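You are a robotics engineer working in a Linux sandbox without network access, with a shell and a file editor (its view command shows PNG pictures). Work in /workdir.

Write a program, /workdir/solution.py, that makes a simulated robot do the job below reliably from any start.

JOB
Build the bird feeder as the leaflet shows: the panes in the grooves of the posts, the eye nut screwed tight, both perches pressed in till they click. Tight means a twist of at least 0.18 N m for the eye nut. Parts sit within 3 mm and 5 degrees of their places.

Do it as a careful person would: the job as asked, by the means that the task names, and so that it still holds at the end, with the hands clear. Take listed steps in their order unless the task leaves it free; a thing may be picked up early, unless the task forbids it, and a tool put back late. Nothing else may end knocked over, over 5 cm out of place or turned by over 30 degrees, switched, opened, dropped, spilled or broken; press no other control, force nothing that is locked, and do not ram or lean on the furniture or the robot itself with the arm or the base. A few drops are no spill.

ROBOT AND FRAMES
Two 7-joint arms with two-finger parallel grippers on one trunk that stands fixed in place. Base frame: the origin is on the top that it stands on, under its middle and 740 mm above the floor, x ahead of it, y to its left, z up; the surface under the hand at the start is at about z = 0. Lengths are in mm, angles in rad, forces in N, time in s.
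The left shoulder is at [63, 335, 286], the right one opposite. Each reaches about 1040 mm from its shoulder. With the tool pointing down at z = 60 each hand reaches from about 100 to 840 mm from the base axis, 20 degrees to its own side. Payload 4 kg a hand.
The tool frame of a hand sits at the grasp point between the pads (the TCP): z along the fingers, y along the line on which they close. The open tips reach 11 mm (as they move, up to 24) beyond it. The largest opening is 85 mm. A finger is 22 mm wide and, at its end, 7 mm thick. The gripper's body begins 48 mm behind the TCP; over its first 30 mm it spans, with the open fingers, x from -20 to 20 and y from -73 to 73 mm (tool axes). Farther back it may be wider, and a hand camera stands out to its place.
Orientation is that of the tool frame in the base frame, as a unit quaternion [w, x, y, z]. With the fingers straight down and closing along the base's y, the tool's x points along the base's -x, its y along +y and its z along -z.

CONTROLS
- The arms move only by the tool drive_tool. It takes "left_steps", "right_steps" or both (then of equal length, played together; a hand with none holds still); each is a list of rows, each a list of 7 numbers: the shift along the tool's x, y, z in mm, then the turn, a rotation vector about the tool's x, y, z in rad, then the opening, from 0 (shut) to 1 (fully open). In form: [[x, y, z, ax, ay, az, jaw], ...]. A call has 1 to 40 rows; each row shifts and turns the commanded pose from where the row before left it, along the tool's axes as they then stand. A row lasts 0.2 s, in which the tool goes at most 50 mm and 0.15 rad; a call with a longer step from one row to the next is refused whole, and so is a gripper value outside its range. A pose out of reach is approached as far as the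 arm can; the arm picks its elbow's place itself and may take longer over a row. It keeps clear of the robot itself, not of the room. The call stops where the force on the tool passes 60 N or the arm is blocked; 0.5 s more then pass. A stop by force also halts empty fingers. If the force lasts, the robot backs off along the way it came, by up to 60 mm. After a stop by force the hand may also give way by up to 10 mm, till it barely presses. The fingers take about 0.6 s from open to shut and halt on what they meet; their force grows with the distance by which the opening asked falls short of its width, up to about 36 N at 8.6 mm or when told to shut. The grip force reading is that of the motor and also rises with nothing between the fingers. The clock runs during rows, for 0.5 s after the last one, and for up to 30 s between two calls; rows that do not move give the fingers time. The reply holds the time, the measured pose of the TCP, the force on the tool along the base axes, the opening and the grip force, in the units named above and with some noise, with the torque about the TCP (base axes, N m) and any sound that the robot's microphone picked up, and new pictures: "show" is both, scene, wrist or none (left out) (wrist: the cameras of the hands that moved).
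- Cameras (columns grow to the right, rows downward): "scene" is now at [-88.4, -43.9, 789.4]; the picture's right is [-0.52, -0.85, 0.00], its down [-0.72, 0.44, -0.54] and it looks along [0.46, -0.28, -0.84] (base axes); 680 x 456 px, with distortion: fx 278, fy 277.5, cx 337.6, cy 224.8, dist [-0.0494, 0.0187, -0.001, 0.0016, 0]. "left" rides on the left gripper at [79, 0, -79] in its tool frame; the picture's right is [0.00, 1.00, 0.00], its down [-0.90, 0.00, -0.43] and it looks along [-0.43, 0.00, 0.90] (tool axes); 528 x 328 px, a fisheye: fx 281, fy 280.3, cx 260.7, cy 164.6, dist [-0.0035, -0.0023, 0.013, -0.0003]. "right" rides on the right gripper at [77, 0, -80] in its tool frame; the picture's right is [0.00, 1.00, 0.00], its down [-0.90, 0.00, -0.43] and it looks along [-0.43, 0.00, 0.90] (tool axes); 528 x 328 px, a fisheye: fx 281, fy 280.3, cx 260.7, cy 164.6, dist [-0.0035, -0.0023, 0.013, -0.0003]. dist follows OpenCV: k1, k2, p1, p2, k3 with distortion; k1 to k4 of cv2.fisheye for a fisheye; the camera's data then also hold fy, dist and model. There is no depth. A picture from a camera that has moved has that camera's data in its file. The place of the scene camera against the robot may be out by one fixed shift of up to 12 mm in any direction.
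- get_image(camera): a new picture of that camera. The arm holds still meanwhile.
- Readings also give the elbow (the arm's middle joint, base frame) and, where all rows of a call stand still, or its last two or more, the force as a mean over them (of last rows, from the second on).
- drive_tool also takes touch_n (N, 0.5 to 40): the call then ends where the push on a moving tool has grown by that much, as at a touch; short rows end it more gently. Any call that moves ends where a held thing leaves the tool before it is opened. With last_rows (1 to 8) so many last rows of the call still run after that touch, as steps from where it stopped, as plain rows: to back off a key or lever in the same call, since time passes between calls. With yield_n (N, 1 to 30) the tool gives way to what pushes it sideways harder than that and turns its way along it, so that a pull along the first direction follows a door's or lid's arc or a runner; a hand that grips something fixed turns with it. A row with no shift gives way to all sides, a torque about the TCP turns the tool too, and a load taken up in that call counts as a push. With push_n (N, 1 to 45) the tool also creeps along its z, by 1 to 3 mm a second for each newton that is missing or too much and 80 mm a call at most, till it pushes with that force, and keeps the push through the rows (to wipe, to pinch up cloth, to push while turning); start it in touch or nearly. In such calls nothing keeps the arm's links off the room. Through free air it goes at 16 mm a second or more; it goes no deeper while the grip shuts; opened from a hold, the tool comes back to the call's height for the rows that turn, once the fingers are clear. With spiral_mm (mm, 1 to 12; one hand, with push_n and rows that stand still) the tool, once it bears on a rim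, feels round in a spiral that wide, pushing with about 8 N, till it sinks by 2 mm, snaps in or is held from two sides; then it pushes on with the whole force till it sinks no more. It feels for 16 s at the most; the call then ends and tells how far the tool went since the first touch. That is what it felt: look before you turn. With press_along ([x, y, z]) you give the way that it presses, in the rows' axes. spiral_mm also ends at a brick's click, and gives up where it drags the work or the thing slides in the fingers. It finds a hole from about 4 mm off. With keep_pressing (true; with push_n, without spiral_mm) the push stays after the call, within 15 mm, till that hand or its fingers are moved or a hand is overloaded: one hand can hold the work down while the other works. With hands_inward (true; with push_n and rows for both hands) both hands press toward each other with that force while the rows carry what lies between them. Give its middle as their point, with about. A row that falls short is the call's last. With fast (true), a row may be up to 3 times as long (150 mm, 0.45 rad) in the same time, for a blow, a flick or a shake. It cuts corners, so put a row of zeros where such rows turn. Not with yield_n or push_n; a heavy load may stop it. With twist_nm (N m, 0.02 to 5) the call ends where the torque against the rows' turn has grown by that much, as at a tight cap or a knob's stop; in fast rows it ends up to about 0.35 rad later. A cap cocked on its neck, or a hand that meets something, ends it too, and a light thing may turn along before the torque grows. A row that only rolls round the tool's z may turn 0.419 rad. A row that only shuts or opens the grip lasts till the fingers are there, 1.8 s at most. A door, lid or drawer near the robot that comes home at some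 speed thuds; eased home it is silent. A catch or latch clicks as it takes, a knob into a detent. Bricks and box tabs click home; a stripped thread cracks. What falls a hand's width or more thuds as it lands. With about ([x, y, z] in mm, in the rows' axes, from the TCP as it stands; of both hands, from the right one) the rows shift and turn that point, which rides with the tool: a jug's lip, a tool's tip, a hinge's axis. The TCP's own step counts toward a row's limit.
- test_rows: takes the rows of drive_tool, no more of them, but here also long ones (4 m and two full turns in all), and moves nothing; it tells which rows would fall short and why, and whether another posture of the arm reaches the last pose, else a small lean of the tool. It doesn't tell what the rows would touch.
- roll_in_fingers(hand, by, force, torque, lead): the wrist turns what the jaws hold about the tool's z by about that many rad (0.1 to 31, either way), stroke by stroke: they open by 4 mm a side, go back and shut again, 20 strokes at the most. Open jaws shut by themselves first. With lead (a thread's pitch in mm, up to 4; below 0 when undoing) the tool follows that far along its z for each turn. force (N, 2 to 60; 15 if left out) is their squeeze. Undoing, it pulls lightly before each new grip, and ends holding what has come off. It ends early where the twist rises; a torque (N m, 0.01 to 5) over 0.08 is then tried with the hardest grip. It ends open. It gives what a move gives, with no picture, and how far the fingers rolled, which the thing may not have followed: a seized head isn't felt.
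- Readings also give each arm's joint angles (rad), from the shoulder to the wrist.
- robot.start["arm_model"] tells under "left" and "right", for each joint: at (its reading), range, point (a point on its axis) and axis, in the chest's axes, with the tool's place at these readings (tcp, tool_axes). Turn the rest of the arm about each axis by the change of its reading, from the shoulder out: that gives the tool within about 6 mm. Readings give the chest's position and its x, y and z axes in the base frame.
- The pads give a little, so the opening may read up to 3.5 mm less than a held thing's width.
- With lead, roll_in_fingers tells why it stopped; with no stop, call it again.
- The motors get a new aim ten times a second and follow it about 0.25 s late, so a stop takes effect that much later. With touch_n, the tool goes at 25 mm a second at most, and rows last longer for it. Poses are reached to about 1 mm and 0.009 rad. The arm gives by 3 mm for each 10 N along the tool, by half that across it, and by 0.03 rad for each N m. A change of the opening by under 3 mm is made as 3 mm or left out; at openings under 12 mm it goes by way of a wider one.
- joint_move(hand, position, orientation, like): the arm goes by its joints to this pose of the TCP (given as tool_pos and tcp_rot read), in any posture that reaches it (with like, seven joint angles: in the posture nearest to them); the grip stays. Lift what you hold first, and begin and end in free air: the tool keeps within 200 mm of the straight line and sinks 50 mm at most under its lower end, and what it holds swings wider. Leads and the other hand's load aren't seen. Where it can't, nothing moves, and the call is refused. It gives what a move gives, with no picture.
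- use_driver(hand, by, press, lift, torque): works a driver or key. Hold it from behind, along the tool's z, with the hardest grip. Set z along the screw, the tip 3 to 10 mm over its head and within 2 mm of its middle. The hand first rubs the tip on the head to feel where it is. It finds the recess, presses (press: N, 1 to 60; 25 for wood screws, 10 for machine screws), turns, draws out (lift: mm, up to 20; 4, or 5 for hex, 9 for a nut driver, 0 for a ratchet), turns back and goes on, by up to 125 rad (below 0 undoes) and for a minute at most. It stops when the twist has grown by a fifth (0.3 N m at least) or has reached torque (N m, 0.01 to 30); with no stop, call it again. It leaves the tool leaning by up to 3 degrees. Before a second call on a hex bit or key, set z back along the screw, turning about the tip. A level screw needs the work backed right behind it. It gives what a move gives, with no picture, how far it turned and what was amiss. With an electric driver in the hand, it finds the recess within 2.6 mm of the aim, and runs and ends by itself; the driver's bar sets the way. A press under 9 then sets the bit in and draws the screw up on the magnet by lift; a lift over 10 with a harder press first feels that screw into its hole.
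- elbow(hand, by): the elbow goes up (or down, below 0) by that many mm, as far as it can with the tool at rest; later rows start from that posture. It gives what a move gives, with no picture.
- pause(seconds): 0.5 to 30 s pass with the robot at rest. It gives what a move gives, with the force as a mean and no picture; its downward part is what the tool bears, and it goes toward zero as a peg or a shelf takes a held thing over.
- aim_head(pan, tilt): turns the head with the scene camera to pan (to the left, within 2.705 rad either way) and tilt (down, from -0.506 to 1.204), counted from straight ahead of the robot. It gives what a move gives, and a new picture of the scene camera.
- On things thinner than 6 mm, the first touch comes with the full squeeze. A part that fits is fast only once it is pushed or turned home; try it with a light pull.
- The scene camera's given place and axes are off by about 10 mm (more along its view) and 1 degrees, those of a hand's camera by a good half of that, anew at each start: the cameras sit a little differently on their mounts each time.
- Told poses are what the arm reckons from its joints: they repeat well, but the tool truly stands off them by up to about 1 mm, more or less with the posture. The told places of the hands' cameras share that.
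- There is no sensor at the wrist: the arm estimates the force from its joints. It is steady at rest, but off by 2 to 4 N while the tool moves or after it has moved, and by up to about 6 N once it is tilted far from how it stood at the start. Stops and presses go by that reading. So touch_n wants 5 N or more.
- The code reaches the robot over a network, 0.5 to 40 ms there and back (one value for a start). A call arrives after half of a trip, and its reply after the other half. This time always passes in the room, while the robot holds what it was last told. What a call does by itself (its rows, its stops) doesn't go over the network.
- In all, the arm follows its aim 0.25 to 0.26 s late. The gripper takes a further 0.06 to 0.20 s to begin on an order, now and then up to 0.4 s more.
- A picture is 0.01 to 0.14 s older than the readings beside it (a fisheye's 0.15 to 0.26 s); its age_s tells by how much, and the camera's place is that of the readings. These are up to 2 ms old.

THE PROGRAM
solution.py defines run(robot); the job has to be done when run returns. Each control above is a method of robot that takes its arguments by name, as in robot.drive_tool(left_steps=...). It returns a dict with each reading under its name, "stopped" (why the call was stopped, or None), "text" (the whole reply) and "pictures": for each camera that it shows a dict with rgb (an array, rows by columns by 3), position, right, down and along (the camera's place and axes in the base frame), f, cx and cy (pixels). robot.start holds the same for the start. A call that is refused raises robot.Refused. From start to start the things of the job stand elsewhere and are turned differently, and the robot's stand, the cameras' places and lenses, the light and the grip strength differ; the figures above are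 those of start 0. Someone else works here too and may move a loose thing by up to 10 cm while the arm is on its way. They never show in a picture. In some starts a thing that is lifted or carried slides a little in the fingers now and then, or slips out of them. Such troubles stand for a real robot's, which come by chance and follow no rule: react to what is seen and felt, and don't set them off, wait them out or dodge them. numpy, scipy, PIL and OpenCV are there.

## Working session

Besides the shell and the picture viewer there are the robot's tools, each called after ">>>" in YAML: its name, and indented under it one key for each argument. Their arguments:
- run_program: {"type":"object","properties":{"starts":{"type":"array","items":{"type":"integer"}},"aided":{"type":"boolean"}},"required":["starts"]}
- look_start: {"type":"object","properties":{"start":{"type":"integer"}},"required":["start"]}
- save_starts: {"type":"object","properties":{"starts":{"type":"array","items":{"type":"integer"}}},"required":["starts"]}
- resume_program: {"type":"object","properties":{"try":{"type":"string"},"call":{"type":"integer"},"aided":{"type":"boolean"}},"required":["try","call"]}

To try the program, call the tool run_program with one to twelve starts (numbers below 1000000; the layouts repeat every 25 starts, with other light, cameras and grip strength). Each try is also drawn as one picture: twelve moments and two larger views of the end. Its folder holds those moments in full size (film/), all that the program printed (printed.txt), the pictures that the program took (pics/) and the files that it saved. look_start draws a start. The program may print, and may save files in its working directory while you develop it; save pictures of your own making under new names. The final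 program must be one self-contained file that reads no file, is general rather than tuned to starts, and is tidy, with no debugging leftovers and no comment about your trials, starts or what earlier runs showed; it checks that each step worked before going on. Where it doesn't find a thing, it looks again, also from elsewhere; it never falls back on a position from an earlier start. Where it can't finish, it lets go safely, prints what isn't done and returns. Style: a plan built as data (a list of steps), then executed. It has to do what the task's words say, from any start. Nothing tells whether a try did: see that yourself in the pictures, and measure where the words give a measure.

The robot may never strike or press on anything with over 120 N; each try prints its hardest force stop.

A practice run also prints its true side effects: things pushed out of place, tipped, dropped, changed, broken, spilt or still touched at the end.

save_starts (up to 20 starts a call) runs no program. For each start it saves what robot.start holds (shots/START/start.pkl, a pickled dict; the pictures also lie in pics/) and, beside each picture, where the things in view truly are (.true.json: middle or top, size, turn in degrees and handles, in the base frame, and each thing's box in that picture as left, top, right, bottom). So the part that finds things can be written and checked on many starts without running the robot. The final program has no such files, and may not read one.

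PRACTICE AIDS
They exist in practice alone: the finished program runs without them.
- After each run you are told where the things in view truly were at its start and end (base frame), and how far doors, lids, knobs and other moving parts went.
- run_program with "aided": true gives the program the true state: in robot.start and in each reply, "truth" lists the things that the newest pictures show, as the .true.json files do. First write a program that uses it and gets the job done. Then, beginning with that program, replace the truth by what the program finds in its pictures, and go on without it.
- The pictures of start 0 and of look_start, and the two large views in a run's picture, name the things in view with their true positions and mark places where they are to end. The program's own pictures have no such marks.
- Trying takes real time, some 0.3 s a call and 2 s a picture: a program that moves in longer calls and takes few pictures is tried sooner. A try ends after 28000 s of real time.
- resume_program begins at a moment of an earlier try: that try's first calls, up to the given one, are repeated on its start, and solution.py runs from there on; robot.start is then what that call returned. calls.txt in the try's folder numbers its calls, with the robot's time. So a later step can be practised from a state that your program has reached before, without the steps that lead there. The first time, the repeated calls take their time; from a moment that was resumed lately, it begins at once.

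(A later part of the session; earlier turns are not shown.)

```bash
cd /workdir && cp old/final_ctx14a.py solution.py && cat src/60_handling.py
```

```text
# ---------------------------------------------------------------- taking a part and setting it in

NEARLY = np.array([0.45, 0.45, 0.45, 9.0])      # by so much the axes and the place of like poses differ
SHUT = Grip(UPRIGHT, 0, 0)


def suitability(bench, tool, grip, obstacles, rise, at_least):
    """The room that a grip has at a pose and on its way there, less a toll for an awkward posture."""
    tool = backed_off(tool, 2.0 * grip.feel)
    strain = max(bench.arm.strain(raised(tool, by)) for by in (0, rise, rise + 100))
    strain = max(strain, bench.arm.strain(backed_off(tool)) - 0.045)
    toll = 8 * max(strain - 0.6, 0) + 0.02 * angle_between(tool[:3, 2], -UP)
    way = [(tool, grip.opening), (tool, grip.width), (backed_off(tool, 20), grip.opening), (backed_off(tool), grip.opening)]
    room = GOOD_ROOM if strain < 0.95 else 0.0
    for pose, gap in way + [(raised(tool, share * rise), grip.width) for share in (0.3, 0.6, 1)]:
        if room > max(at_least + toll, 0.5):
            room = bench.room(pose, gap, obstacles, room)
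    return room - toll if room > max(at_least + toll, 0.5) else -np.inf


def best_turn(bench, part, pose, grip, rise, at_least, turns=()):
    """Among the turns of a part that make no difference, the one that suits a grip best: its merit and pose."""
    obstacles, best = bench.fixtures(part), (at_least, None)
    for each in sorted((pose @ spin for spin in turns or part.kind.turns), key=lambda each: (each @ grip.pose)[2, 2]):
        tool = each @ grip.pose
        toll = 2.0 * sum(np.allclose(miss, tool, atol=NEARLY) for miss in part.misses)
        if tool[2, 2] < 0.1 and toll < 4:
            merit = suitability(bench, tool, grip, obstacles, rise, best[0] + toll) - toll
            best = (merit, each) if merit > best[0] else best
    return best


def best_target(bench, part, grip, targets, at_least=-np.inf):
    """The target that suits a grip best, with its merit."""
    best = (at_least, None)
    for target in targets:
        is_seat = target.base is bench.floor
        for short in np.arange(0, part.kind.slides * is_seat + 1, 6):
            toll, rise = 0.05 * short + target.toll, target.entry + HOVER - short
            if GOOD_ROOM - toll > best[0] < 0.5 * GOOD_ROOM:
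                merit, pose = best_turn(bench, part, raised(target.pose, short), grip, rise, best[0] + toll,
                                        part.kind.seat_turns * is_seat)
                if pose is not None:
                    place = target.place @ inv(raised(target.pose, short)) @ pose
                    best = (merit - toll, replace(target, place=place, short=short))
    return best


def unblocked(bench, part, targets):
    """The targets that no other loose part is in the way of."""
    others = [other for other in bench.parts if other.kind.grips and other.seat is None and other is not part and not other.lost]
    return [target for target in targets
            if all(part.kind.shape.gap(other.kind.shape, inv(raised(target.pose, share * target.entry)) @ other.pose, 1.0) > 0.5
                   for other in others for share in (0, 0.5, 1))]


def seats(bench, part):
    return unblocked(bench, part, free_seats(bench, part.kind))


def homes(bench, part):
    """Places like the one that a part came from, where it can be stood to be taken afresh."""
    kind = part.kind
    if kind.slender:
        places = [place @ spin for place in holders(bench, kind, part) for spin in spins(4 if kind is POSTS else 1)]
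        targets = [Target(bench.rack, place, RACK_TOP - place[2, 3]) for place in places]
    else:
        place = shift(-40, 0, BOARD_TOP) if kind is NUTS else inv(bench.board.pose) @ part.home     # the nut came on a peg
        targets = [Target(bench.board, place @ spin, 0.0) for spin in spins({NUTS: 8, ROOFS: 4}.get(kind, 1))]
    return unblocked(bench, part, targets)


def laid(kind, up, spot, bearing):
    """The pose of a part on a spot, with one of its directions up and its head along a bearing."""
    pose = swing(up, UP)
    pose = turn("z", bearing - heading(pose[:3, 0 if kind is PERCHES else 2])) @ pose
    points = apply(pose, kind.shape.skin)
    return shift(*np.subtract(spot, (*points[:, :2].mean(0), points[:, 2].min()))) @ pose


def leads_on(bench, part, pose, goals):
    """Whether a hand could take a part from a pose to one of some goals."""
    trial, supposed = copy(bench), replace(part, pose=pose, misses=())
    trial.parts, trial.load = [supposed if each is part else each for each in bench.parts], None
    for targets, side in itertools.product(goals, part.kind.hands):
        trial.arm = getattr(bench, side)
        if choose_grip(trial, supposed, targets(trial, supposed), enough=0.0):
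            return True
    return False


def lay_bys(bench, part, righted=True):
    """Poses on a free end of the table from which a part can be taken on. It is righted, at least so far that it
    topples into the way in which it lies best, or it is only turned about."""
    kind, spot, up, targets = part.kind, LAY_BYS[bench.arm.side], part.pose[2, :3], []
    rest = max(((lie @ spin)[2, :3] for lie in kind.lies[:1 if righted else None] for spin in spins(24 if kind is CONES else 4)),
               key=lambda way: way @ up)
    slants = sorted({min(share * (kind.topples if righted else 50), angle_between(rest, up)) for share in (0, 0.5, 1)})
    stands = rest[2] > 0.9 and kind is not PERCHES
    for aside in (0, 40, -40, 80, -80, 130, -130, 180)[:8 if stands else 5]:
        bearing = heading(bench.arm.shoulder - spot) + aside
        pose = laid(kind, rest, spot, bearing)
        if stands or leads_on(bench, part, pose, (homes, seats) if righted else (homes, lay_bys)):
            targets += [Target(None, laid(kind, apply(swing(rest, up, slant), rest), spot, bearing), 0.0, toll=0.02 * slant)
                        for slant in slants]
    there = [target for target in targets if part is not bench.load and apart(kind, target.pose, part.pose) < 12]
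    return unblocked(bench, part, sorted((target for target in targets if target not in there), key=lambda target: target.toll))


def turnabouts(bench, part):
    return lay_bys(bench, part, righted=False)


def grips_across(nut):
    """Grips on the two outermost points of the nut as it lies, from all round, where the pads cover both."""
    rims = [circle(NUT_RADIUS, z, 32) for z in (0, NUT_BASE)] + [apply(EYE, circle(EYE_ACROSS / 2, 0, 32))]
    points, ground = apply(nut.pose, np.vstack(rims)), apply(nut.pose, NUT.skin)[:, 2].min()
    for lean, yaw in itertools.product((0, 30, -30, 45, -45, 60, -60), range(0, 360, 10)):
        way = turn("z", yaw)[:3, 1]
        low, high = sorted(points[np.argsort(points @ way)[[0, -1]]], key=lambda point: point[2])
        width = abs((high - low) @ way)
        tool = hold(low + way * ((high - low) @ way) / 2, yaw, lean) @ by_corner(width, min(low[2] - ground, 5), -lean)
        aside, _, ahead = apply(inv(tool), high)
        if abs(aside) < 10 and ahead < fingertip(width) - 1 and np.linalg.norm(high - low) < 1.08 * width:
            yield Grip(inv(nut.pose) @ tool, width, width + 9, feel=low[2] - ground < 5)


def choose_grip(bench, part, targets, enough=0.5 * GOOD_ROOM):
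    """A grip that takes a part and sets it in one of the targets: the grip, the turn of the part that it is meant
    for, and the target."""
    kind, best = part.kind, (-np.inf, None)
    to_seat = any(target.base is bench.floor for target in targets)
    grips = kind.grips if to_seat else [*kind.grips, *kind.spare_grips, *(grips_across(part) if kind is NUTS else ())]
    for grip in grips * bool(targets):
        here, pose = best_turn(bench, part, part.pose, grip, 30.0, best[0] + 0.1)
        if pose is not None:
            there, target = best_target(bench, part, grip, targets, best[0] + 0.1)
            best = (min(here, there), (grip, pose, target)) if target else best
        if best[0] > enough:
            break
    note("grip", enough, bench.arm.side, best[0], *(best[1] and (grips.index(best[1][0]), best[1][1] @ best[1][0].pose, best[1][2].pose @ best[1][0].pose, best[1][2].short) or ()))
    return best[1]


def look_closely(bench, part, above):
    """Mends the pose of a part from where the hand sets out to grip it or, if that view is flat or poor, from over it.

    A surprise is checked from all round, and a part that has only shown from there is taken as it did.
    A pane in its slot goes by the rack.
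    """
    arm, slot, planned = bench.arm, slot_of(bench, part), part.pose
    if slot is not None:
        bench.travel(above)
        sight(bench, bench.rack)
        part.pose = nearest_turn(PANES, bench.rack.pose @ slot, planned)
        return
    tools = []
    for aside in (0, 60, -60, 120, -120):
        over = (looking(part.middle, far, arm.posture(above)[6] + aside, pitch) for pitch in (20, 35) for far in (190, 240, 290))
        tools += itertools.islice(filter(bench.fits, over), len(tools) < 2)
    steep = unit(part.middle - (above @ CAMERA)[:3, 3])[2] < -0.55
    for tool in [above] + tools if steep else tools + [above]:
        if tool is above or bench.route(arm, tool, 14.0):
            bench.travel(tool)
            views = [arm.picture()]
            if confirm(bench, part, views, ((3, 0.5, 1), [planned])):
                break
    else:
        part.lost = not part.misses or part.sure < PLAIN
        if part.lost:
            raise Trouble(f"the {part.kind.name} is not where it was seen")
    if apart(part.kind, planned, part.pose) > 3.5:
        confirm(bench, part, views + views_round(bench, part.middle, 190), ((2, 1, 1), [planned, part.pose]))


def holds(arm, grip):
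    return abs(arm.gap - grip.width) < min(2.5, grip.width / 2)


def let_go(bench):
    arm, part = bench.arm, bench.load
    bench.load, part.fast = None, part.kind is PERCHES and bench.snapped
    arm.grip(bench.grip.opening)
    arm.move(backed_off(arm.aim, 35), step=12.0)


def lift_from_feeder(bench):
    """Lifts the load a little. If the feeder comes along, both are set down again."""
    arm, part, floor, low, seen = bench.arm, bench.load, bench.floor, bench.arm.pose, []
    for height in (0, 14):
        arm.lift(height)
        kind, others = as_built(bench, floor)
        seen.append(fit(kind.shape, levelled(floor.pose), [arm.picture()], FLAT, others))
    (before, plain), (after, still) = seen
    note("lifted", plain, still, apart(FLOORS, before, after))
    if plain > FAINT and (still < min(0.7 * plain, SURE) or apart(FLOORS, before, after) > 8):
        arm.move(low, step=2.0, touch_n=15)
        let_go(bench)
        part.lost, floor.lost, part.fast = True, True, part.kind is PERCHES
        raise Trouble("the feeder comes along with what is lifted")


def grasp(bench, part, grip, target):
    arm, tool = bench.arm, part.pose @ grip.pose
    if arm.error(backed_off(tool)) > 10:
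        bench.travel(backed_off(tool))
    arm.opening = grip.opening
    bench.sounds.clear()
    stopped = arm.move(backed_off(tool, 35), backed_off(tool, 14), step=15.0)
    stopped = stopped or arm.move(backed_off(tool, -3.0 * grip.feel), step=1.5 if grip.feel else 4.0, touch_n=6)
    if stopped and grip.feel:
        arm.move(raised(arm.aim, 1.2))
    elif not stopped and not grip.feel:
        arm.settle(tool)
    if arm.error(tool) < 4.5:
        arm.grip(0)
    note("gripped", arm.gap, untwist(inv(tool) @ arm.pose)[:3])
    if not holds(arm, grip):
        arm.grip(grip.opening)
        arm.move(backed_off(arm.aim), step=10.0)
        part.lost = True
        raise Trouble(f"the fingers missed the {part.kind.name}")
    between_pads = untwist(inv(arm.pose) @ tool) * (1, 0, 1, 0, 1, 0)
    bench.load, bench.grip, bench.in_hand, bench.target = part, grip, twist(between_pads) @ inv(grip.pose), target
    if part.kind is POSTS:      # it turns till a face lies on each pad
        bench.in_hand = bench.in_hand @ turn("z", wrap(heading(bench.in_hand[1]), 90))
    lifted = raised(arm.aim, 30)
    if at_feeder(bench, part):
        lift_from_feeder(bench)
    part.misses = part.nudges = ()
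    arm.move(lifted, step=8.0)


def pick(bench, part, goals):
    """Takes a part up for one of its goals, after a close look at it; False if no grip fits."""
    arm, slot = bench.arm, slot_of(bench, part)
    if slot is not None:
        part.pose = bench.rack.pose @ slot
    for leeway in (5, 5, 8, np.inf):
        choice = choose_grip(bench, part, goals(bench, part))
        if choice is None:
            break
        grip, planned, target = choice
        part.pose, above, wide = planned, backed_off(planned @ grip.pose), max(grip.opening, min(arm.opening, 40))
        bench.set_fingers(wide if bench.room(above, wide, bench.fixtures(), 10.0) == 10 else grip.opening)
        try:
            look_closely(bench, part, above)
            if apart(part.kind, planned, part.pose) < leeway:
                grasp(bench, part, grip, target)
                return True
        except Trouble:
            part.misses += (part.pose @ grip.pose,)
            raise
    return False


def sides_beside(bench, part):
    """The light things that stand close by a part, each with a frame on its side whose x points at the part.

    The leaflet only counts once, and while it stands where it stood.
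    """
    floor, leaflet = bench.floor, bench.leaflet
    x, y, _ = apply(inv(floor.pose), part.middle)
    side = turn("z", 90 * np.sign(y)) @ shift(RAIL_OUT) if abs(y) > RAIL_AT else turn("z", 180 * (x < 0)) @ shift(WALL_OUT)
    movable = not leaflet.fast and apart(LEAFLETS, leaflet.pose, leaflet.home) < 12
    for thing, side in ((leaflet, shift(-14, apply(inv(leaflet.pose), part.middle)[1])), (floor, side)):
        ahead = apply(inv(thing.pose @ side) @ part.pose, part.kind.shape.skin)[:, 0]
        if ahead.mean() > 0 and ahead.min() < 28 and (thing is floor or movable):
            yield thing, thing.pose @ side


def make_room(bench, part):
    """Eases the feeder or the leaflet away from a part, with the shut fingertips; False if there is no way."""
    arm = bench.arm
    for thing, side in sides_beside(bench, part):
        away, others = shift(*-26 * side[:3, 0]), bench.things(thing, *bench.built() * (thing is bench.floor))
        back = inv(away @ thing.pose)
        if any(thing.kind.shape.gap(shape, back @ pose, 0.0) < 0 for shape, pose in others if pose is not part.pose):
            continue
        for along, lean, camera in itertools.product((0, 25, -25, 50, -50, 80, -80), (45, 60, 30, 10), SIDES):
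            tool = side @ hold((3, along, 24), 90 + 90 * camera, camera * lean) @ shift(11 * camera, 0, -fingertip(0))
            ends = (tool, bench.things()), (away @ tool, others)
            if all(suitability(bench, end, SHUT, obstacles, 0.0, 0.0) > 0 for end, obstacles in ends):
                note("shove", away, tool)
                bench.set_fingers(0)
                bench.travel(backed_off(tool, 25))
                bench.put(thing, away @ thing.pose)
                bench.floor.lost, part.lost, thing.fast = True, True, thing is bench.leaflet
                arm.move(tool, away @ tool, step=3.0, touch_n=25)
                note("shoved", (arm.pose - tool)[:3, 3], arm.force)
                arm.move(backed_off(arm.aim), step=10.0)
                return True
    return False


def ways_out(bench, part):
    """Level shifts that take a part past all else: to where it can be gripped (True), or else a short way (False)."""
    def rooms(way):
        back = inv(shift(*way + 2 * UP) @ part.pose)
        return np.array([part.kind.shape.gap(other, back @ where, 0.0) for other, where in bench.fixtures(part)])

    along = max(part.pose[:2, 0 if part.kind is PERCHES else 2], 0.5 * bench.floor.pose[:2, 0], key=np.linalg.norm)
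    ways, least = apply(turn("z", heading(along)), circle(1, 0, 12)), rooms(0 * UP) - 0.7
    ways = sorted(ways, key=lambda way: way @ (bench.floor.middle - part.middle))
    targets = [target for goals in (homes, lay_bys, turnabouts) for target in goals(bench, part)]
    for length in range(10, 151, 10):
        ways = [way for way in ways if all(rooms(length * way) > least) and on_table(part.middle + (length + 60) * way + UP)]
        for way in ways * (length == 20 or length % 30 == 0):
            sure = leads_on(bench, part, shift(*length * way) @ part.pose, [lambda *_: targets])
            ways = [each for each in ways if each is not way or not sure]
            if sure or length <= 30:
                yield length * way, sure


def fingertips(tilts):
    """Turns of the hand, each placed with the lowest edge of its shut fingertips on the origin."""
    for tilt in tilts:
        for towards, yaw in itertools.product(range(0, 360 if tilt else 1, 30), range(0, 360, 90 if tilt else 30)):
            tool = turn("z", towards) @ turn("y", tilt) @ turn("z", yaw) @ DOWN
            yield tool @ shift(*np.sign(tool[2, :2].round(1)) * (11, 7), -fingertip(0))


def behind(part, way):
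    """Poses in which the shut fingertips stand just behind a part, the squarest to a way first."""
    frame = shift(*part.middle[:2]) @ turn("z", heading(way))
    points = apply(inv(frame) @ part.pose, part.kind.shape.skin)
    points = points[np.abs(points[:, 1]) < 12]
    heights = points[points[:, 0] < points[:, 0].min() + 6, 2]
    level = heights.min() + min(0.4 * np.ptp(heights), 5)
    corners = np.vstack([block((-11, 11), (-7, 7), (fingertip(0) - back,)) for back in range(0, 36, 3)])
    for tool in sorted(fingertips((0, 25, 45)), key=lambda tool: np.abs(tool[1, :2]).max() < 0.99):
        reach = max(x for x, _, z in apply(tool, corners) if z < heights.max() - level + 2)
        yield frame @ shift(points[:, 0].min() - reach - 3, 0, level) @ tool


def on_top(part, _):
    """Poses in which the shut fingertips bear on a part."""
    points = apply(part.pose, part.kind.shape.skin)
    for spot in apply(part.pose, part.kind.handles):
        top = points[np.linalg.norm((points - spot)[:, :2], axis=1) < 6, 2].max(initial=spot[2])
        yield from (shift(*spot[:2], top) @ tool for tool in fingertips((25, 0, 45, 60)))


def nudge(bench, part):
    """Pushes a part into the open with the shut fingertips or, failing that, drags it; False if no way is left to try."""
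    arm, obstacles = bench.arm, bench.fixtures(part)
    for sure, stance, way in sorted(((sure, stance, way) for way, sure in ways_out(bench, part) for stance in (behind, on_top)),
                                    key=lambda each: (not each[0], each[1] is on_top)):
        if any(how is stance and np.linalg.norm(part.middle + way - end) < 12 for how, end in part.nudges):
            continue
        for tool in stance(part, way):
            if all(suitability(bench, shift(*share * way) @ tool, SHUT, obstacles, 18.0, 0.0) > 0 for share in (0, 1, 0.6, 0.3)):
                note("drag", way, tool, stance.__name__, sure)
                bench.set_fingers(0)
                bench.travel(raised(tool, 18))
                part.lost, part.nudges = True, (*part.nudges, (stance, part.middle + way))
                force = float(np.clip(8 + arm.force[2], 4, 14))
                touched = arm.move(raised(tool, -4), step=1.5, touch_n=6)
                if stance is behind:
                    start = raised(arm.aim, 1.2 * bool(touched))
                    arm.move(start, shift(*way + 3 * unit(way)) @ start, step=3.0, touch_n=12)
                else:
                    arm.press(force)
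                    arm.press(force, way)
                note("dragged", (arm.pose - tool)[:3, 3], arm.force)
                arm.lift(20)
                return True
    return False


def take(bench, kind):
    """Takes up a loose part for its seat or, if no grip allows that, for a place from which it can be taken afresh.

    A stray part comes first if it lies at the feeder, and last if it lies among the others. If no grip gets at it,
    room is made beside it, or it is nudged out, for the next try.
    """
    parts = [part for part in bench.loose(kind) if not (part.fast or part.lost)]
    parts.sort(key=lambda part: np.linalg.norm(part.middle - bench.floor.middle))
    strays = [part for part in parts if all(apart(kind, home.pose, part.pose) > 8 for home in homes(bench, part))]
    for part in sorted(parts, key=lambda part: part in strays and not at_feeder(bench, part)):
        for goals, side in itertools.product([seats] + [homes, lay_bys, turnabouts] * (part in strays), kind.hands):
            bench.use(getattr(bench, side))
            if pick(bench, part, goals):
                return
    for part, free, arm in itertools.product(strays, (make_room, nudge), (bench.right, bench.left)):
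        bench.use(arm)
        if free(bench, part):
            break
    for part in parts:
        part.lost, part.misses = True, ()
    raise Trouble(f"no grip fits the {kind.name}")


def retarget(bench, *goals):
    """Gives the load the first of some goals that suits the way in which it is held now."""
    grip = replace(bench.grip, pose=inv(bench.in_hand), feel=False)
    targets = (best_target(bench, bench.load, grip, each(bench, bench.load))[1] for each in goals)
    bench.target = next(filter(None, targets), bench.target)


def gauge_load(bench, views):
    """Finds how the load sits in the fingers: nearly as it did, or slid and swung between the pads."""
    arm, part, shape = bench.arm, bench.load, bench.load.kind.shape
    others, pads = bench.things(part) + [(hand(arm.gap), arm.pose)], arm.pose @ shift(z=15)
    found = [fit(shape, part.pose, views, (0.8, 0.6, 0.8, 0.4, 0.7, 0.4), others, pads)]
    for sunk, swung in itertools.product((0, 9, 18), (0, 11, -11, 22, -22)):
        start = raised(pads, -sunk) @ turn("y", swung) @ inv(pads) @ part.pose
        found.append(fit(shape, start, views, (6, 0.6, 6, 0.4, 6, 0.4), others, pads))
    merits = [support(shape, pose, views, others) - 0.2 * apart(part.kind, pose, part.pose) - (number > 0)
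              for number, (pose, _) in enumerate(found)]
    pose, share = found[np.argmax(merits)]
    note("held", part, pose, share, views, merits[0], max(merits[1:]), np.argmax(merits))
    if share >= FAINT:
        slid, bench.in_hand = apart(part.kind, pose, part.pose) > 4, inv(arm.pose) @ pose
        if slid:
            retarget(bench, lambda *_: [bench.target], seats, homes, lay_bys, turnabouts)
    return share >= FAINT


def tops_beside(bench, pane):
    """The tops of the two posts nearest to the pose of a pane, in its frame."""
    posts = sorted((inv(pane) @ part.pose for part in bench.parts if part.kind is POSTS), key=lambda post: np.hypot(*post[:2, 3]))
    return np.array(sorted(apply(post, (0, 0, POST_LENGTH)).tolist() for post in posts[:2]))


def mouth_of(bench):
    """Where the load should be as it begins to engage: a pane goes by the tops of its two posts."""
    target = bench.target
    pose = raised(target.pose, target.entry)
    if bench.load.kind is PANES and target.base is bench.floor:
        tops = tops_beside(bench, pose)
        pose = pose @ shift(*tops.mean(0)[:2]) @ turn("z", heading(tops[1] - tops[0]))
    return pose


def sight_in(bench):
    """Brings the load just above its target, going by pictures of both. A slender one comes in higher, as it may hang low."""
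    arm, part = bench.arm, bench.load
    skin, height = part.kind.shape.skin, HOVER + 10 * part.kind.slender
    for _ in range(5):
        if not holds(arm, bench.grip):
            raise Dropped(f"the {part.kind.name} is no longer between the pads")
        base = bench.target.base
        bench.travel(raised(mouth_of(bench), height) @ inv(bench.in_hand))
        if part.kind.slender and base is bench.floor:
            bench.watch()
        views = sight(bench, base) if base else [arm.picture()]
        if part.kind is PANES and base is bench.floor:
            gauge_posts(bench, views)
        if gauge_load(bench, views):
            if np.abs(apply(raised(mouth_of(bench), height), skin) - apply(arm.pose @ bench.in_hand, skin)).max() < 3:
                return True
        elif not bench.target.entry:
            return True
    return False


def screw(arm, degrees, force, **options):
    """Turns the hand clockwise, bearing down so that the floor does not turn along."""
    rows, rest = int(degrees / 11.5) + 1, [np.zeros(6)] * 2
    return arm.play(rest + [(0, 0, 0, 0, 0, np.radians(degrees) / rows)] * rows + rest, push_n=force, **options)


def lower(bench, aside):
    """Lowers the load into its target by touch; if it does not get there, lifts it out again and says so."""
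    arm, kind, target = bench.arm, bench.load.kind, bench.target
    goal, mouth = (pose @ inv(bench.in_hand) for pose in (target.pose, mouth_of(bench) @ shift(*aside)))

    def height():
        return arm.pose[2, 3] - goal[2, 3]

    arm.move(raised(mouth, 4), step=10.0)
    stopped = arm.move(raised(mouth, -min(7, target.entry - target.short) if target.short else -7), step=1.5, touch_n=6)
    note("entered", bool(stopped), height(), arm.force, aside, untwist(inv(mouth_of(bench)) @ arm.pose @ bench.in_hand)[:3])
    if not target.entry:
        return True
    if kind is NUTS:
        if stopped and abs(height() - target.entry + 1) < 2.5:
            screw(arm, max(arm.posture(arm.pose)[6] - STROKE_END, 30), 8, twist_nm=0.4)
            target.place = inv(bench.floor.pose) @ arm.pose @ bench.in_hand
            return True
    elif stopped and height() > target.entry - 5 and not any(kind.gropes):
        arm.press(8, spiral_mm=3)
        note("spiral", height(), arm.pose[:3, 3] - goal[:3, 3])
        goal = shift(*(arm.pose - goal)[:2, 3]) @ goal
    if height() < target.entry - 3 and kind is not NUTS:
        if height() > target.short + 12:
            arm.move(raised(goal, target.short + 8 * (not target.short)), step=5.0, touch_n=8)
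        if not target.short:
            arm.move(raised(goal, -8), step=1.5, touch_n=6)
        if not target.short and height() > 1.2:
            arm.press(14)
        note("lowered", height(), arm.force)
        if -6 < height() < target.short + {ROOFS: 3, CONES: 120}.get(kind, 8) or kind is PERCHES and bench.snapped:
            return True
        if target.base is bench.floor:
            lift_from_feeder(bench)
    arm.move(shift(*(arm.aim - mouth)[:2, 3]) @ raised(mouth, HOVER), step=12.0)
    return False


def place(bench):
    """Sets the load in its target. If that fails again and again, it is to be set down and taken afresh."""
    part = bench.load
    for way in ((0, 0), (1, 1), (-1, -1), (-1, 1), (1, -1))[:5 if any(part.kind.gropes) else 3]:
        if sight_in(bench) and lower(bench, np.multiply(way, part.kind.gropes)):
            part.pose, part.lost = bench.target.pose, bench.target.base is None
            if bench.target.base is bench.floor:
                part.seat, bench.unchecked = bench.target.place, part
            return let_go(bench)
    retarget(bench, *[homes] * (bench.target.base is bench.floor), lay_bys, turnabouts)
    raise Trouble(f"the {part.kind.name} does not go in")


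def put_back(bench):
    retarget(bench, homes, lay_bys, turnabouts)
    place(bench)


def is_seated(bench, part):
    """Whether a part is as near to a seat as it has to be, with some to spare while it can still be mended.
    A pane that has missed the grooves spreads its posts."""
    if part.kind is PANES and np.ptp(tops_beside(bench, part.pose)[:, 0]) > 2 * SOCKET_AT + 9:
        return False
    offs = [untwist(inv(nearest_turn(part.kind, bench.floor.pose @ seat, part.pose)) @ part.pose) for seat in part.kind.seats]
    return any(np.all(np.abs(off) < spread(part.kind.play) * (1.7 if part.fast else 1)) for off in offs)


def reject(part):
    part.seat, part.lost = None, True
    raise Trouble(f"the {part.kind.name} does not seem to sit as it should")


def inspect(bench):
    """Checks that the part set in last is in its seat; if not, it counts as lost."""
    part = bench.unchecked
    bench.use(bench.right)
    views = sight_from_above(bench, part.middle if part.kind is PERCHES else bench.floor.middle)
    slacks = (0.7, 1.5) if part.kind.slender else (0.4, 2.0) if part.kind is NUTS else (2.0,)
    trials = [((across, 1.5, 0.5), [part.pose]) for across in slacks]
    seen = confirm(bench, part, views, *trials, enough=FAINT)
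    note("inspected", seen, untwist(inv(nearest_turn(part.kind, nearest_seat(part), part.seat)) @ part.seat) * (1, 1, 1, 57, 57, 57))
    bench.unchecked = None
    if not seen or not is_seated(bench, part):
        reject(part)
    if part.kind is PANES:
        bench.put(part, bench.floor.pose @ nearest_seat(part))
    if part.kind.slender:
        gauge_posts(bench, views)
```

```bash
cd /workdir && cat src/55_looking.py; cat src/25_kinds.py
```

```text
# ---------------------------------------------------------------- keeping track of the parts

FLAT = (4, 4, 0.7, 0.1, 0.1, 3)
VIEWPOINTS = ((0, 22), (35, 42), (-35, 12), (-20, 50), (20, 28), (-40, 36))     # so far round, and off the plumb line


def views_round(bench, spot, distance):
    """Pictures of a place from three sides, as far as the hand gets there, and with empty fingers out of the way.

    After each search in vain they are taken from elsewhere.
    """
    arm, views = bench.arm, []
    bench.park()
    bearing, (slant, pitch) = heading(np.subtract(spot, arm.shoulder)), VIEWPOINTS[bench.vain % len(VIEWPOINTS)]
    for yaw in (60, 180, 300)[::1 if arm.posture(arm.pose)[6] < bearing + 180 else -1]:
        tools = [looking(np.array(spot), distance + farther, bearing + yaw + slant + aside, pitch + steeper)
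                 for farther in (0, 50, 110) for steeper in (0, 12, -12) for aside in (0, 30, -30)]
        for tool in itertools.islice(filter(bench.fits, tools), 5):
            if bench.route(arm, tool, 14.0):
                bench.travel(tool)
                if bench.load is None and bench.room(tool, FULL_GAP, bench.fixtures(), 20.0) == 20:
                    arm.opening = FULL_GAP
                views.append(arm.picture())
                break
    if not views:
        raise Trouble("the hand cannot get where it would see enough")
    return views


def find_leaflet(bench, views):
    """Whether the pictures show the lower edge of the leaflet, whose pose is then mended."""
    pose, share = fit(LEAFLET_FOOT, bench.leaflet.pose, views, (15, 0, 0, 0, 0, 2), bench.things(bench.leaflet))
    note("leaflet", pose, share)
    if share >= SURE:
        bench.put(bench.leaflet, pose)
    return share >= SURE


def look_over(bench, spot):
    """Pictures of a place from high up. Loose things that are not where they were count as lost."""
    bench.rise()
    if bench.load is None:
        bench.use(bench.right if spot[1] < 200 else bench.left)
    tall = bool(bench.built(POSTS)) and np.linalg.norm((bench.floor.middle - spot)[:2]) < 130
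    views = views_round(bench, (*spot[:2], 70 * tall), 360 + bench.hang())
    if abs(spot[1] - bench.leaflet.middle[1]) < 200:
        find_leaflet(bench, views)
    for part in bench.parts:
        near = np.linalg.norm((part.middle - spot)[:2]) < (130 if part.kind.grips else 270)
        if near and part.seat is None and part is not bench.load and not part.lost:
            part.lost = not confirm(bench, part, views)
    return views


def as_built(bench, part):
    """The kind to look for, and all the other things. The floor is one shape with what is built on it."""
    with_it = bench.built() if part is bench.floor else []
    shape = Shape().add(part.kind.shape, np.eye(4))
    for each in with_it:
        shape.add(each.kind.shape, each.seat)
    return replace(part.kind, shape=shape) if with_it else part.kind, bench.things(part, *with_it)


def trusted(pose, before, views):
    """A fitted pose. One level view tells too little of how far off a thing is, so that stays as it was."""
    way = views[0].camera[:3, 2]
    return pose if len(views) > 1 or way[2] < -0.3 else shift(*way * (way @ (before - pose)[:3, 3])) @ pose


def confirm(bench, part, views, *trials, enough=SURE):
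    """How surely the pictures show a part, whose pose is then mended; 0 if that is not enough.

    Each trial gives a slack, poses to start from and, if they are guessed, True. After a miss, all of them are made.
    """
    kind, others = as_built(bench, part)
    best = (None, 0.0)
    for slack, poses, *guessed in trials or [((3, 1, 1), [part.pose]) if kind.grips else ((4, 0.7, 0.1), [levelled(part.pose)])]:
        if best[1] < QUITE_SURE or part.misses:
            found = recognise(kind, poses, views, slack, others, any(guessed), margin=4.0 * (part.seat is not None))
            best = max(best, found, key=lambda each: each[1])
    pose, sure = best
    note("seen", part, pose, sure, views)
    if sure < enough:
        return 0.0
    part.sure = sure
    bench.put(part, trusted(nearest_turn(kind, pose, part.pose), part.pose, views))
    return sure


def nearest_turn(kind, pose, like):
    """Of all the poses that come to the same as one, that which is most like another."""
    pose = max((pose @ spin for spin in kind.turns), key=lambda each: np.trace(like[:3, :3].T @ each[:3, :3]))
    return pose @ twist(np.r_[0, 0, 0, untwist(inv(pose) @ like)[3:] * kind.round_about])


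def holders(bench, kind, part):
    """The places in the rack that a part of this kind comes in, but for those that others take up."""
    places = {POSTS: [shift(x, y, RACK_TOP - TENON) for x, y in rack_holes()],
              PANES: [shift(x, y, BOARD_TOP) @ turn("z", 90) for x, y in pane_slots()]}.get(kind, [])
    taken = [nearest_turn(kind, other.pose, bench.rack.pose @ turn("z", 90))[:3, 3]
             for other in bench.loose(kind) if other is not part and not other.lost]
    return [place for place in places
            if all(np.linalg.norm((bench.rack.pose @ place)[:3, 3] - other) > 12 for other in taken)]


def free_seats(bench, kind):
    """Those that suit a fallen part best are saved for last: they are near the rack and, for a pane, face it."""
    def ease(seat):
        pose = bench.floor.pose @ seat
        return kind is PANES and abs(pose[1, 1]) > 0.7, -pose[1, 3]

    taken = [nearest_seat(part)[:3, 3] for part in bench.built(kind)]
    seats = sorted((seat for seat in kind.seats if not any(np.allclose(seat[:3, 3], other) for other in taken)), key=ease)
    return [Target(bench.floor, seat, kind.entry, toll=rank * (3.0 if kind.slender else 0.3)) for rank, seat in enumerate(seats)]


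def slot_of(bench, part):
    """Where in the rack's frame a pane stands, taken as upright, if it is in one of the slots."""
    for slot in holders(bench, PANES, part) * (part.kind is PANES):
        off = nearest_turn(PANES, inv(bench.rack.pose @ slot) @ part.pose, UPRIGHT)
        if np.all(np.abs(off[:3, 3]) < (25, 5, 5)) and off[2, 2] > 0.99:
            return slot @ shift(x=off[0, 3])
    return None


def at_feeder(bench, part):
    return np.all(np.abs(apply(inv(bench.floor.pose), part.middle)[:2]) < (150, 105))


def locate(bench, part, views, spot):
    """Whether the pictures of a place show a lost part: in a holder or a seat, standing elsewhere, or fallen.

    What is found faintly, in an unlikely place, at the feeder or after a miss has to bear a closer look.
    """
    (kind, others), last, new = as_built(bench, part), part.pose, part.home is None
    standing = (nearest_turn(kind, pose, last) for pose in guesses(kind, views, others, spot, 220, tumbled=False))
    if not kind.grips:
        return confirm(bench, part, views, ((4, 0.7, 0.1), [levelled(last)]), ((3, 0.3, 0.1), standing))
    likely = [bench.rack.pose @ place @ turn("x", lean) for place in holders(bench, kind, part)
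              for lean in ((-3, 3) if kind is PANES else (0,))]
    likely += [] if new else [last] + [target.pose for target in free_seats(bench, kind)]
    likely = [pose for pose in likely if np.linalg.norm(pose[:2, 3] - spot[:2]) < 220]
    likely = [((1.5, 1, 1), likely)] + [((3, 2, 0.5), standing, True)] * new

    def fallen(pictures, middle, radius):
        return (3, 3, 3), guesses(kind, pictures, others, middle, radius, tumbled=True), True

    for trials in (likely, [fallen(views, spot, 200)]):
        sure = confirm(bench, part, views, *trials, enough=FAINT)
        if sure >= QUITE_SURE and trials is likely and not (part.misses or at_feeder(bench, part)):
            return True
        if sure:
            close = views_round(bench, part.middle, 190 + bench.hang())
            if confirm(bench, part, close, ((2, 2, 2), [part.pose]), fallen(close, part.middle, 60)):
                return True
    part.pose, part.lost = last, True
    return False


def find_parts(bench, *kinds):
    """Looks for the lost parts of some kinds, or of all: first where they are likeliest, then all along the table.

    Other lost parts are only sought in the pictures that this takes. One that stays hidden waits for the rest of its kind.
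    """
    looks, tried = [], []

    def needed(part):
        return not kinds or part.kind in (FLOORS, *kinds)

    def look_at(spot):
        spot = np.clip(spot, (430, -700, 0), (620, 300, 0))
        if all(np.linalg.norm(spot - seen) > 50 for _, seen in looks):
            looks.append((look_over(bench, spot), spot))
        return min(looks, key=lambda look: np.linalg.norm(look[1] - spot))

    while lost := [part for part in bench.parts if part.lost and part not in tried]:
        part = max(lost, key=needed)
        tried.append(part)
        spots = [part.middle] + sorted((LEFT, MIDDLE, RIGHT), key=lambda spot: abs(spot[1] - part.middle[1]))
        searched = []
        for views, spot in map(look_at, spots) if needed(part) else list(looks):
            if views not in searched and locate(bench, part, views, spot):
                if part.home is None:
                    part.home = part.pose
                break
            searched.append(views)
    missing = [part for part in bench.parts if part.lost and needed(part)]
    bench.vain = (bench.vain + 1) * bool(missing)
    for part in missing:
        if bench.vain < 4 or all(other.lost for other in bench.loose(part.kind)):
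            raise Trouble(f"the {part.kind.name} is not to be seen")


def calibrate(bench):
    """Finds the floor, and from views of it all round, where the right hand's camera truly sits."""
    arm, floor, slack = bench.arm, bench.floor, (10, 10, 0.1, 0.05, 0.05, 4)
    bench.rise()
    views, poses = views_round(bench, (*floor.pose[:2, 3], 0), 360), []
    for view in views:
        rough = guesses(FLOORS, [view], bench.things(floor), floor.pose[:3, 3], 250, tumbled=False)
        pose, sure = recognise(FLOORS, rough, [view], (5, 8, 0.5), bench.things(floor))
        poses += [nearest_turn(FLOORS, pose, np.eye(4))] if sure >= SURE else []
    if poses:
        floor.pose = levelled(np.mean(poses, axis=0))
    if len(poses) < max(len(views), 2) or apart(FLOORS, poses[0], poses[-1]) > 45:
        bench.vain += 1
        raise Trouble("the floor is not clearly seen")
    bench.put(floor, fit_mount(FLOOR, floor.pose, views, slack, bench.things(floor), poses)[0])

    def beside_rod(yaw):
        return shift(*floor.pose[:3, 3]) @ turn("z", yaw) @ upright((45, 0, 125), 0)

    yaws = (50, 140, 230, 320)[::1 if arm.posture(arm.pose)[6] < 180 else -1]
    bench.travel(raised(beside_rod(yaws[0]), 120))
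    for last, yaw in zip((None, yaws[0]) + yaws[:-1], yaws[:1] + yaws):
        if last is not None:
            arm.follow([beside_rod(each) for each in np.linspace(last, yaw, 13)] if last != yaw
                       else arm.between(arm.aim, beside_rod(yaw)))
        views.append(arm.picture())
        if fit(FLOOR, floor.pose, views[-1:], (2, 2, 2, 0.5, 0.5, 1), bench.things(floor))[1] < 0.7:
            raise Trouble("the floor has moved")
    pose, share = fit_mount(FLOOR, floor.pose, views, slack, bench.things(floor), [floor.pose] * len(views))
    note("mount", arm.mount[:3], np.degrees(arm.mount[3:]), share)
    if share < 0.8:
        raise Trouble("the views of the floor do not agree")
    bench.put(floor, pose)
    if not find_leaflet(bench, views):
        bench.vain += 1
        raise Trouble("the leaflet is not to be seen")
    bench.leaflet.home = bench.leaflet.pose


def calibrate_left(bench):
    """Finds where the left hand's camera truly sits, from views of the plain board and the parts on it."""
    find_parts(bench)
    arm, board, shape = bench.use(bench.left), bench.board, Shape()
    parts = [part for part in bench.parts if part.kind in (BOARDS, CONES, ROOFS, NUTS, PERCHES)]
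    for part in parts:
        shape.add(part.kind.shape, inv(board.pose) @ part.pose)
    views, others = views_round(bench, board.middle, 230), bench.things(*parts)
    seen = [fit(shape, board.pose, [view], (9, 9, 9, 0.8, 0.8, 0.8), others)[0] for view in views]
    share = fit_mount(shape, board.pose, views, (1, 1, 0.5, 0.1, 0.1, 0.3), others, seen)[1]
    note("mount", len(views), arm.mount[:3], np.degrees(arm.mount[3:]), share)
    if share < 0.6:
        arm.mount[:] = 0
        for part in parts:
            part.lost = True
        raise Trouble("the views of the board do not agree")


def sight(bench, base):
    """New pictures of the floor or a board, whose pose is mended unless the load hides it. The left camera joins in
    if it is watching: it learns its own place from the feeder."""
    views = [bench.arm.picture()]
    kind, others = as_built(bench, base)
    shape, pose = kind.shape, base.pose
    if len(views[0].outline(shape, pose, others)[0]) >= 12:
        pose, share = fit(shape, levelled(pose), views, FLAT, others)
        note("seen", base, pose, share, views)
        if share < SURE:
            base.lost = True
            raise Trouble(f"the {kind.name} is not where it was")
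        pose = trusted(pose, base.pose, views)
        bench.put(base, pose)
    if bench.watching and base is bench.floor:
        view, others = bench.left.picture(), others + [(hand(bench.arm.gap), bench.arm.pose)]
        for slack in ((2, 2, 2, 0.3, 0.3, 0.3), (6, 6, 6, 0.6, 0.6, 0.6)):
            seen, share = fit(shape, pose, [view], slack, others, pivot=shift(*apply(pose, (0, 0, 70))))
            note("side", view.n, share, untwist(inv(pose) @ seen)[:3])
            if share >= 0.7:
                view.mount = untwist(inv(view.told) @ pose @ inv(seen) @ view.camera)
                return views + [view]
    return views


def gauge_posts(bench, views):
    """Mends how the posts lean in their sockets: nearly as they did, or hardly at all."""
    for post in bench.built(POSTS):
        others = bench.things(post) + [(hand(bench.arm.gap), bench.arm.pose)]
        starts = [blend(bench.floor.pose @ nearest_seat(post), post.pose, share) for share in (0.8, 0.0)]
        found = [fit(POST, start, views, (0.1, 0.1, 0.2, 1.2, 1.2, 0.7), others, start @ shift(z=TENON)) for start in starts]
        pose, share = max(found, key=lambda each: support(POST, each[0], views, others))
        bench.put(post, pose if share >= FAINT else starts[0])
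        if len(views[0].outline(POST, pose, others)[0]) >= 30:
            post.sure = share
    note("leans", [lean_of(post) for post in bench.built(POSTS)], min(post.sure for post in bench.built(POSTS)))


def nearest_seat(part):
    """The seat that a built part is meant to have."""
    return min(part.kind.seats, key=lambda seat: np.linalg.norm(seat[:3, 3] - part.seat[:3, 3]))


def lean_of(post):
    """How far the top of a post stands off its place, along the floor's x and y."""
    return (apply(post.seat, (0, 0, POST_LENGTH)) - apply(nearest_seat(post), (0, 0, POST_LENGTH)))[:2]


def sight_from_above(bench, spot):
    """Looks down on a place at the feeder: from over the rod or, if that is out of reach, with the arm stretched out."""
    arm = bench.arm
    yaw, outward = arm.posture(arm.pose)[6], heading(spot - arm.shoulder) + 180
    tools = [shift(*spot[:2]) @ turn("z", yaw + more) @ upright((23, 0, height), 0)
             for height in (CLEAR_HEIGHT, CLEAR_HEIGHT + 40) for more in (0, 30, -30, 70, -70)]
    tools += [looking(spot, far, outward + more, pitch) for pitch in (0, -15, -30) for far in (230, 290) for more in (0, -35, 35)]
    bench.travel(next(filter(bench.fits, tools), tools[0]))
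    return sight(bench, bench.floor)


# ---------------------------------------------------------------- how each part is held and where it belongs

def spins(count, axis="z"):
    return [turn(axis, 360 * k / count) for k in range(count)]


def upended(height):
    return shift(z=height) @ turn("y", 180)


@dataclass(eq=False)
class Grip:
    pose: np.ndarray        # of the tool, on the part
    width: float            # between the pads
    opening: float          # of the fingers on their way in and out
    feel: bool = False      # the fingertips go down till they touch what the part lies on


def hold(place, yaw=0.0, lean=0.0, reach=0.0):
    """The tool's pose on a part. It leans towards its camera, and the place lies so far beyond the TCP."""
    return shift(*place) @ turn("z", yaw) @ turn("y", -lean) @ DOWN @ shift(z=-reach)


def reach_for(width, depth, slant):
    """The reach at which slanting fingers end so far under a place."""
    slant = np.radians(slant)
    return fingertip(width) - (depth - 11 * abs(np.sin(slant))) / np.cos(slant)


def by_corner(width, depth, slant):
    """The shift of the tool that puts the lower corners of slanting pads on a place, ending so far under it."""
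    sine, cosine = abs(np.sin(np.radians(slant))), np.cos(np.radians(slant))
    aside = max(11 - depth / (sine + cosine), 0) * np.clip(slant / 19, -1, 1)
    return shift(aside, 0, (depth - (11 - abs(aside)) * sine) / cosine - fingertip(width))


def lying_grips(heights, yaws, leans, width, opening, depth, feel=False, dip=0.0):
    """Grips for a part that lies on its side with its head dipping by so much, with the camera either way."""
    return [Grip(hold((0, 0, z), yaw, side * lean) @ by_corner(width, depth, side * (90 - lean + dip)), width, opening, feel)
            for lean, side, z, yaw in itertools.product(leans, SIDES, heights, yaws)]


def rim_grips(*ways, opening=16.0):
    """Grips on the faces of a pane, each given as the lean and the x and z at which the fingertips end."""
    return [Grip(hold((side * x, 0, z), 0, side * lean, fingertip(PANE_THICK)), PANE_THICK, opening)
            for lean, x, z in ways for side in SIDES]


def bar_grips(leans, places, depths):
    """Grips across a perch."""
    return [Grip(hold((x, 0, 0), lean=lean) @ by_corner(2 * PERCH_RADIUS, depth, -lean), 2 * PERCH_RADIUS, 20)
            for lean, x, depth in itertools.product(leans, places, depths)]


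@dataclass(eq=False)
class Kind:
    name: str
    shape: Shape
    turns: list             # turns that leave it as it was
    round_about: tuple = (0, 0, 0)  # the axis about which no turn of it shows
    twins: list = ()        # turns that leave it nearly as it was
    lies: list = ()         # ways in which it can come to rest, the best first
    topples: float = 50.0   # from how far off the best of them it falls into it
    grips: list = ()        # the best first; a thing with none is not lifted
    spare_grips: list = ()  # these only serve to stand it up again
    handles: list = ()      # places by which it can be dragged
    seats: list = ()        # poses in the floor's frame
    seat_turns: list = ()   # if given, it is set in only in these of its turns
    play: tuple = (2.5, 2.5, 2.5, 4, 4, 4)  # how far off a seat it may be, along and about its own axes
    entry: float = 0.0      # how far above its seat it begins to engage
    gropes: tuple = (0, 0)  # if a spiral would drag the work, it is tried so far aside instead
    slides: float = 0.0     # from how far above its seat it slides home by itself
    slender: bool = False   # the hand's own camera does not show well enough how it is held
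    hands: tuple = ("right", "left")


QUARTERS, UPRIGHT, PRONE = (180, 270, 0, 90), np.eye(4), turn("x", 90)
ROOF_AT, ROOF_TOP, NUT_AT = 127.0, 195.0, 197.0

FLOORS = Kind("floor", FLOOR, spins(2))
RACKS = Kind("board with the rack", RACK, spins(1), twins=spins(2)[1:])
BOARDS = Kind("plain board", BOARD, spins(2))
LEAFLETS = Kind("leaflet", LEAFLET, spins(1))
CONES = Kind(
    "seed cone", CONE, spins(24), round_about=(0, 0, 1), lies=[UPRIGHT, turn("x", 118), turn("x", 118)],
    grips=[Grip(hold((0, 0, 39.5), lean=45, reach=12), 2 * NECK_RADIUS, 34)],
    spare_grips=[Grip(hold((0, 0, 39.5), lean=lean, reach=12), 2 * NECK_RADIUS, 34) for lean in (0, -35)]
    + lying_grips([33], [0], (100, 85, 115, 70), 2 * NECK_RADIUS, 28, 7, dip=29)
    + lying_grips([CONE_RIM / 2], [0], (105, 90, 120, 75, 140, 160), 2 * CONE_RADIUS, 72, 12, dip=29),
    handles=[(0, 0, 25)],
    seats=[shift(z=DECK)], play=(2.5, 2.5, 2.5, 4, 4, 180), entry=ROD_TOP - DECK, slides=120)
POSTS = Kind(
    "post", POST, spins(1), lies=[PRONE, PRONE, UPRIGHT],
    twins=[*spins(4)[1:], *(upended(POST_LENGTH + TENON) @ spin for spin in spins(4)), shift(z=TENON), shift(z=-TENON)],
    grips=[Grip(hold((0, 0, 123), yaw), 2 * POST_HALF, 34) for yaw in QUARTERS]
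    + lying_grips((121, 104, 84), QUARTERS, (45, 60, 75, 90), 2 * POST_HALF, 28, 6.5),
    spare_grips=lying_grips((64, 44, 24), QUARTERS, (90, 65, 115, 45, 135), 2 * POST_HALF, 28, 6.5)
    + lying_grips((121, 96, 74), QUARTERS, (115, 135), 2 * POST_HALF, 28, 6.5)
    + lying_grips((24,), QUARTERS, (160,), 2 * POST_HALF, 28, 12)
    + lying_grips((70, 95, 45, 121, 24), [yaw for yaw in range(0, 360, 22) if 10 < yaw % 90 < 80], (90, 60, 120),
                  2 * POST_HALF, 30, 2),
    handles=[(0, 0, z) for z in (65, 25, 105)],
    seats=[spin @ shift(-SOCKET_AT, -SOCKET_AT, DECK - TENON) for spin in spins(4)], entry=TENON,
    slender=True, hands=("right",))
PANES = Kind(
    "pane", PANE, spins(2) + [upended(PANE_HEIGHT) @ spin for spin in spins(2)], lies=[PRONE, PRONE, UPRIGHT],
    grips=[Grip(hold((x, 0, 110)), PANE_THICK, 22) for x in (-22, 22)]
    + rim_grips((0, 0, 86), (30, -20, 84), (30, 10, 86), (55, -22, 84))
    + lying_grips((80, 62), [90], (60, 75, 90), 2 * PANE_HALF, 85, 0.5, feel=True),
    spare_grips=lying_grips((50, 70, 85), [90], (90, 70, 110), 2 * PANE_HALF, 85, 0.5, feel=True)
    + rim_grips(*itertools.product((90, 55, 125), [-26], (50, 82)))
    + lying_grips((50, 80), (79, 101), (90, 65, 115), 2 * PANE_HALF - 1, 85, 8, feel=True)
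    + rim_grips(*itertools.product(range(-30, 121, 15), [-28], [91]), (15, -15, 89), (75, -32, 70), opening=12.5),
    handles=[(x, 0, z) for x in (0, -28, 28) for z in (50, 12, 88)],
    seats=[spin @ shift(0, -SOCKET_AT, DECK + SILL) for spin in spins(4)], seat_turns=spins(2),
    entry=POST_LENGTH - TENON - SILL, gropes=(0, 0.6), slides=65, slender=True, hands=("right",))
ROOFS = Kind(
    "roof", ROOF, spins(4), lies=[UPRIGHT, UPRIGHT, turn("x", 140)],
    grips=[Grip(hold((0, 0, 72)), 2 * KNOB_HALF, 52)],
    spare_grips=[Grip(hold((0, 0, 57), lean=lean, reach=reach_for(2 * KNOB_HALF, 9, lean)), 2 * KNOB_HALF, 52)
                 for lean in (25, -25)]
    + [Grip(shift(x, ROOF_HALF - 14, 12) @ turn("x", 80) @ turn("z", yaw) @ shift(z=-fingertip(13)), 13, 30)
       for x in (0, 35, -35) for yaw in (0, 180)],
    handles=circle(70, 10, 4), seats=[shift(z=ROOF_AT)], seat_turns=spins(2), entry=ROD_TOP - ROOF_AT)
NUTS = Kind(
    "eye nut", NUT, spins(2), lies=[UPRIGHT, turn("x", 105), turn("y", 82)], topples=12.0,
    grips=[Grip(hold((0, 0, 40)), 2 * EYE_WIRE, 38)],
    spare_grips=lying_grips([EYE_AT + 4], [0], (45, 60, 82), 2 * EYE_WIRE, 20, 9, dip=-8)
    + lying_grips([EYE_AT], [90], (65, 55, 75), EYE_ACROSS, 37, 2.5, feel=True, dip=14)
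    + lying_grips([NUT_BASE / 2], [90], (104, 76, 132, 58, 150), 2 * NUT_RADIUS, 29, 6, dip=14)
    + lying_grips([NUT_BASE / 2], range(0, 180, 15), (104, 76, 132, 58, 150), 2 * NUT_RADIUS, 27, 3, dip=14),
    handles=[(x, 0, EYE_AT + 1) for x in (0, -4, 4, -9, 9)],
    seats=[shift(z=NUT_AT) @ turn("z", 120)], seat_turns=spins(1), play=(2.5, 2.5, 7, 6, 6, 180),
    entry=ROD_TOP - NUT_AT, gropes=(1.5, 0.4))
PERCHES = Kind(
    "perch", PERCH, [a @ b for a in spins(2) for b in spins(24, "x")], round_about=(1, 0, 0), lies=[UPRIGHT],
    grips=bar_grips((0, -42, -55, 42, 55, -30, 30), (0, 15, -15, 30, -30), (7, 3)),
    spare_grips=bar_grips((0, 25, -25, 50, -50, 75, -75), (50, -50, 72, -72), (3,)),
    handles=[(x, 0, 0) for x in (0, -40, 40, -70, 70)],
    seats=[spin @ shift(NOTCH_AT, 0, NOTCH_FLOOR + PERCH_RADIUS) @ turn("z", 90) for spin in spins(2)],
    play=(2.0, 3.5, 3.5, 180, 4, 4), entry=11.0, slides=6.0, hands=("left", "right"))
```

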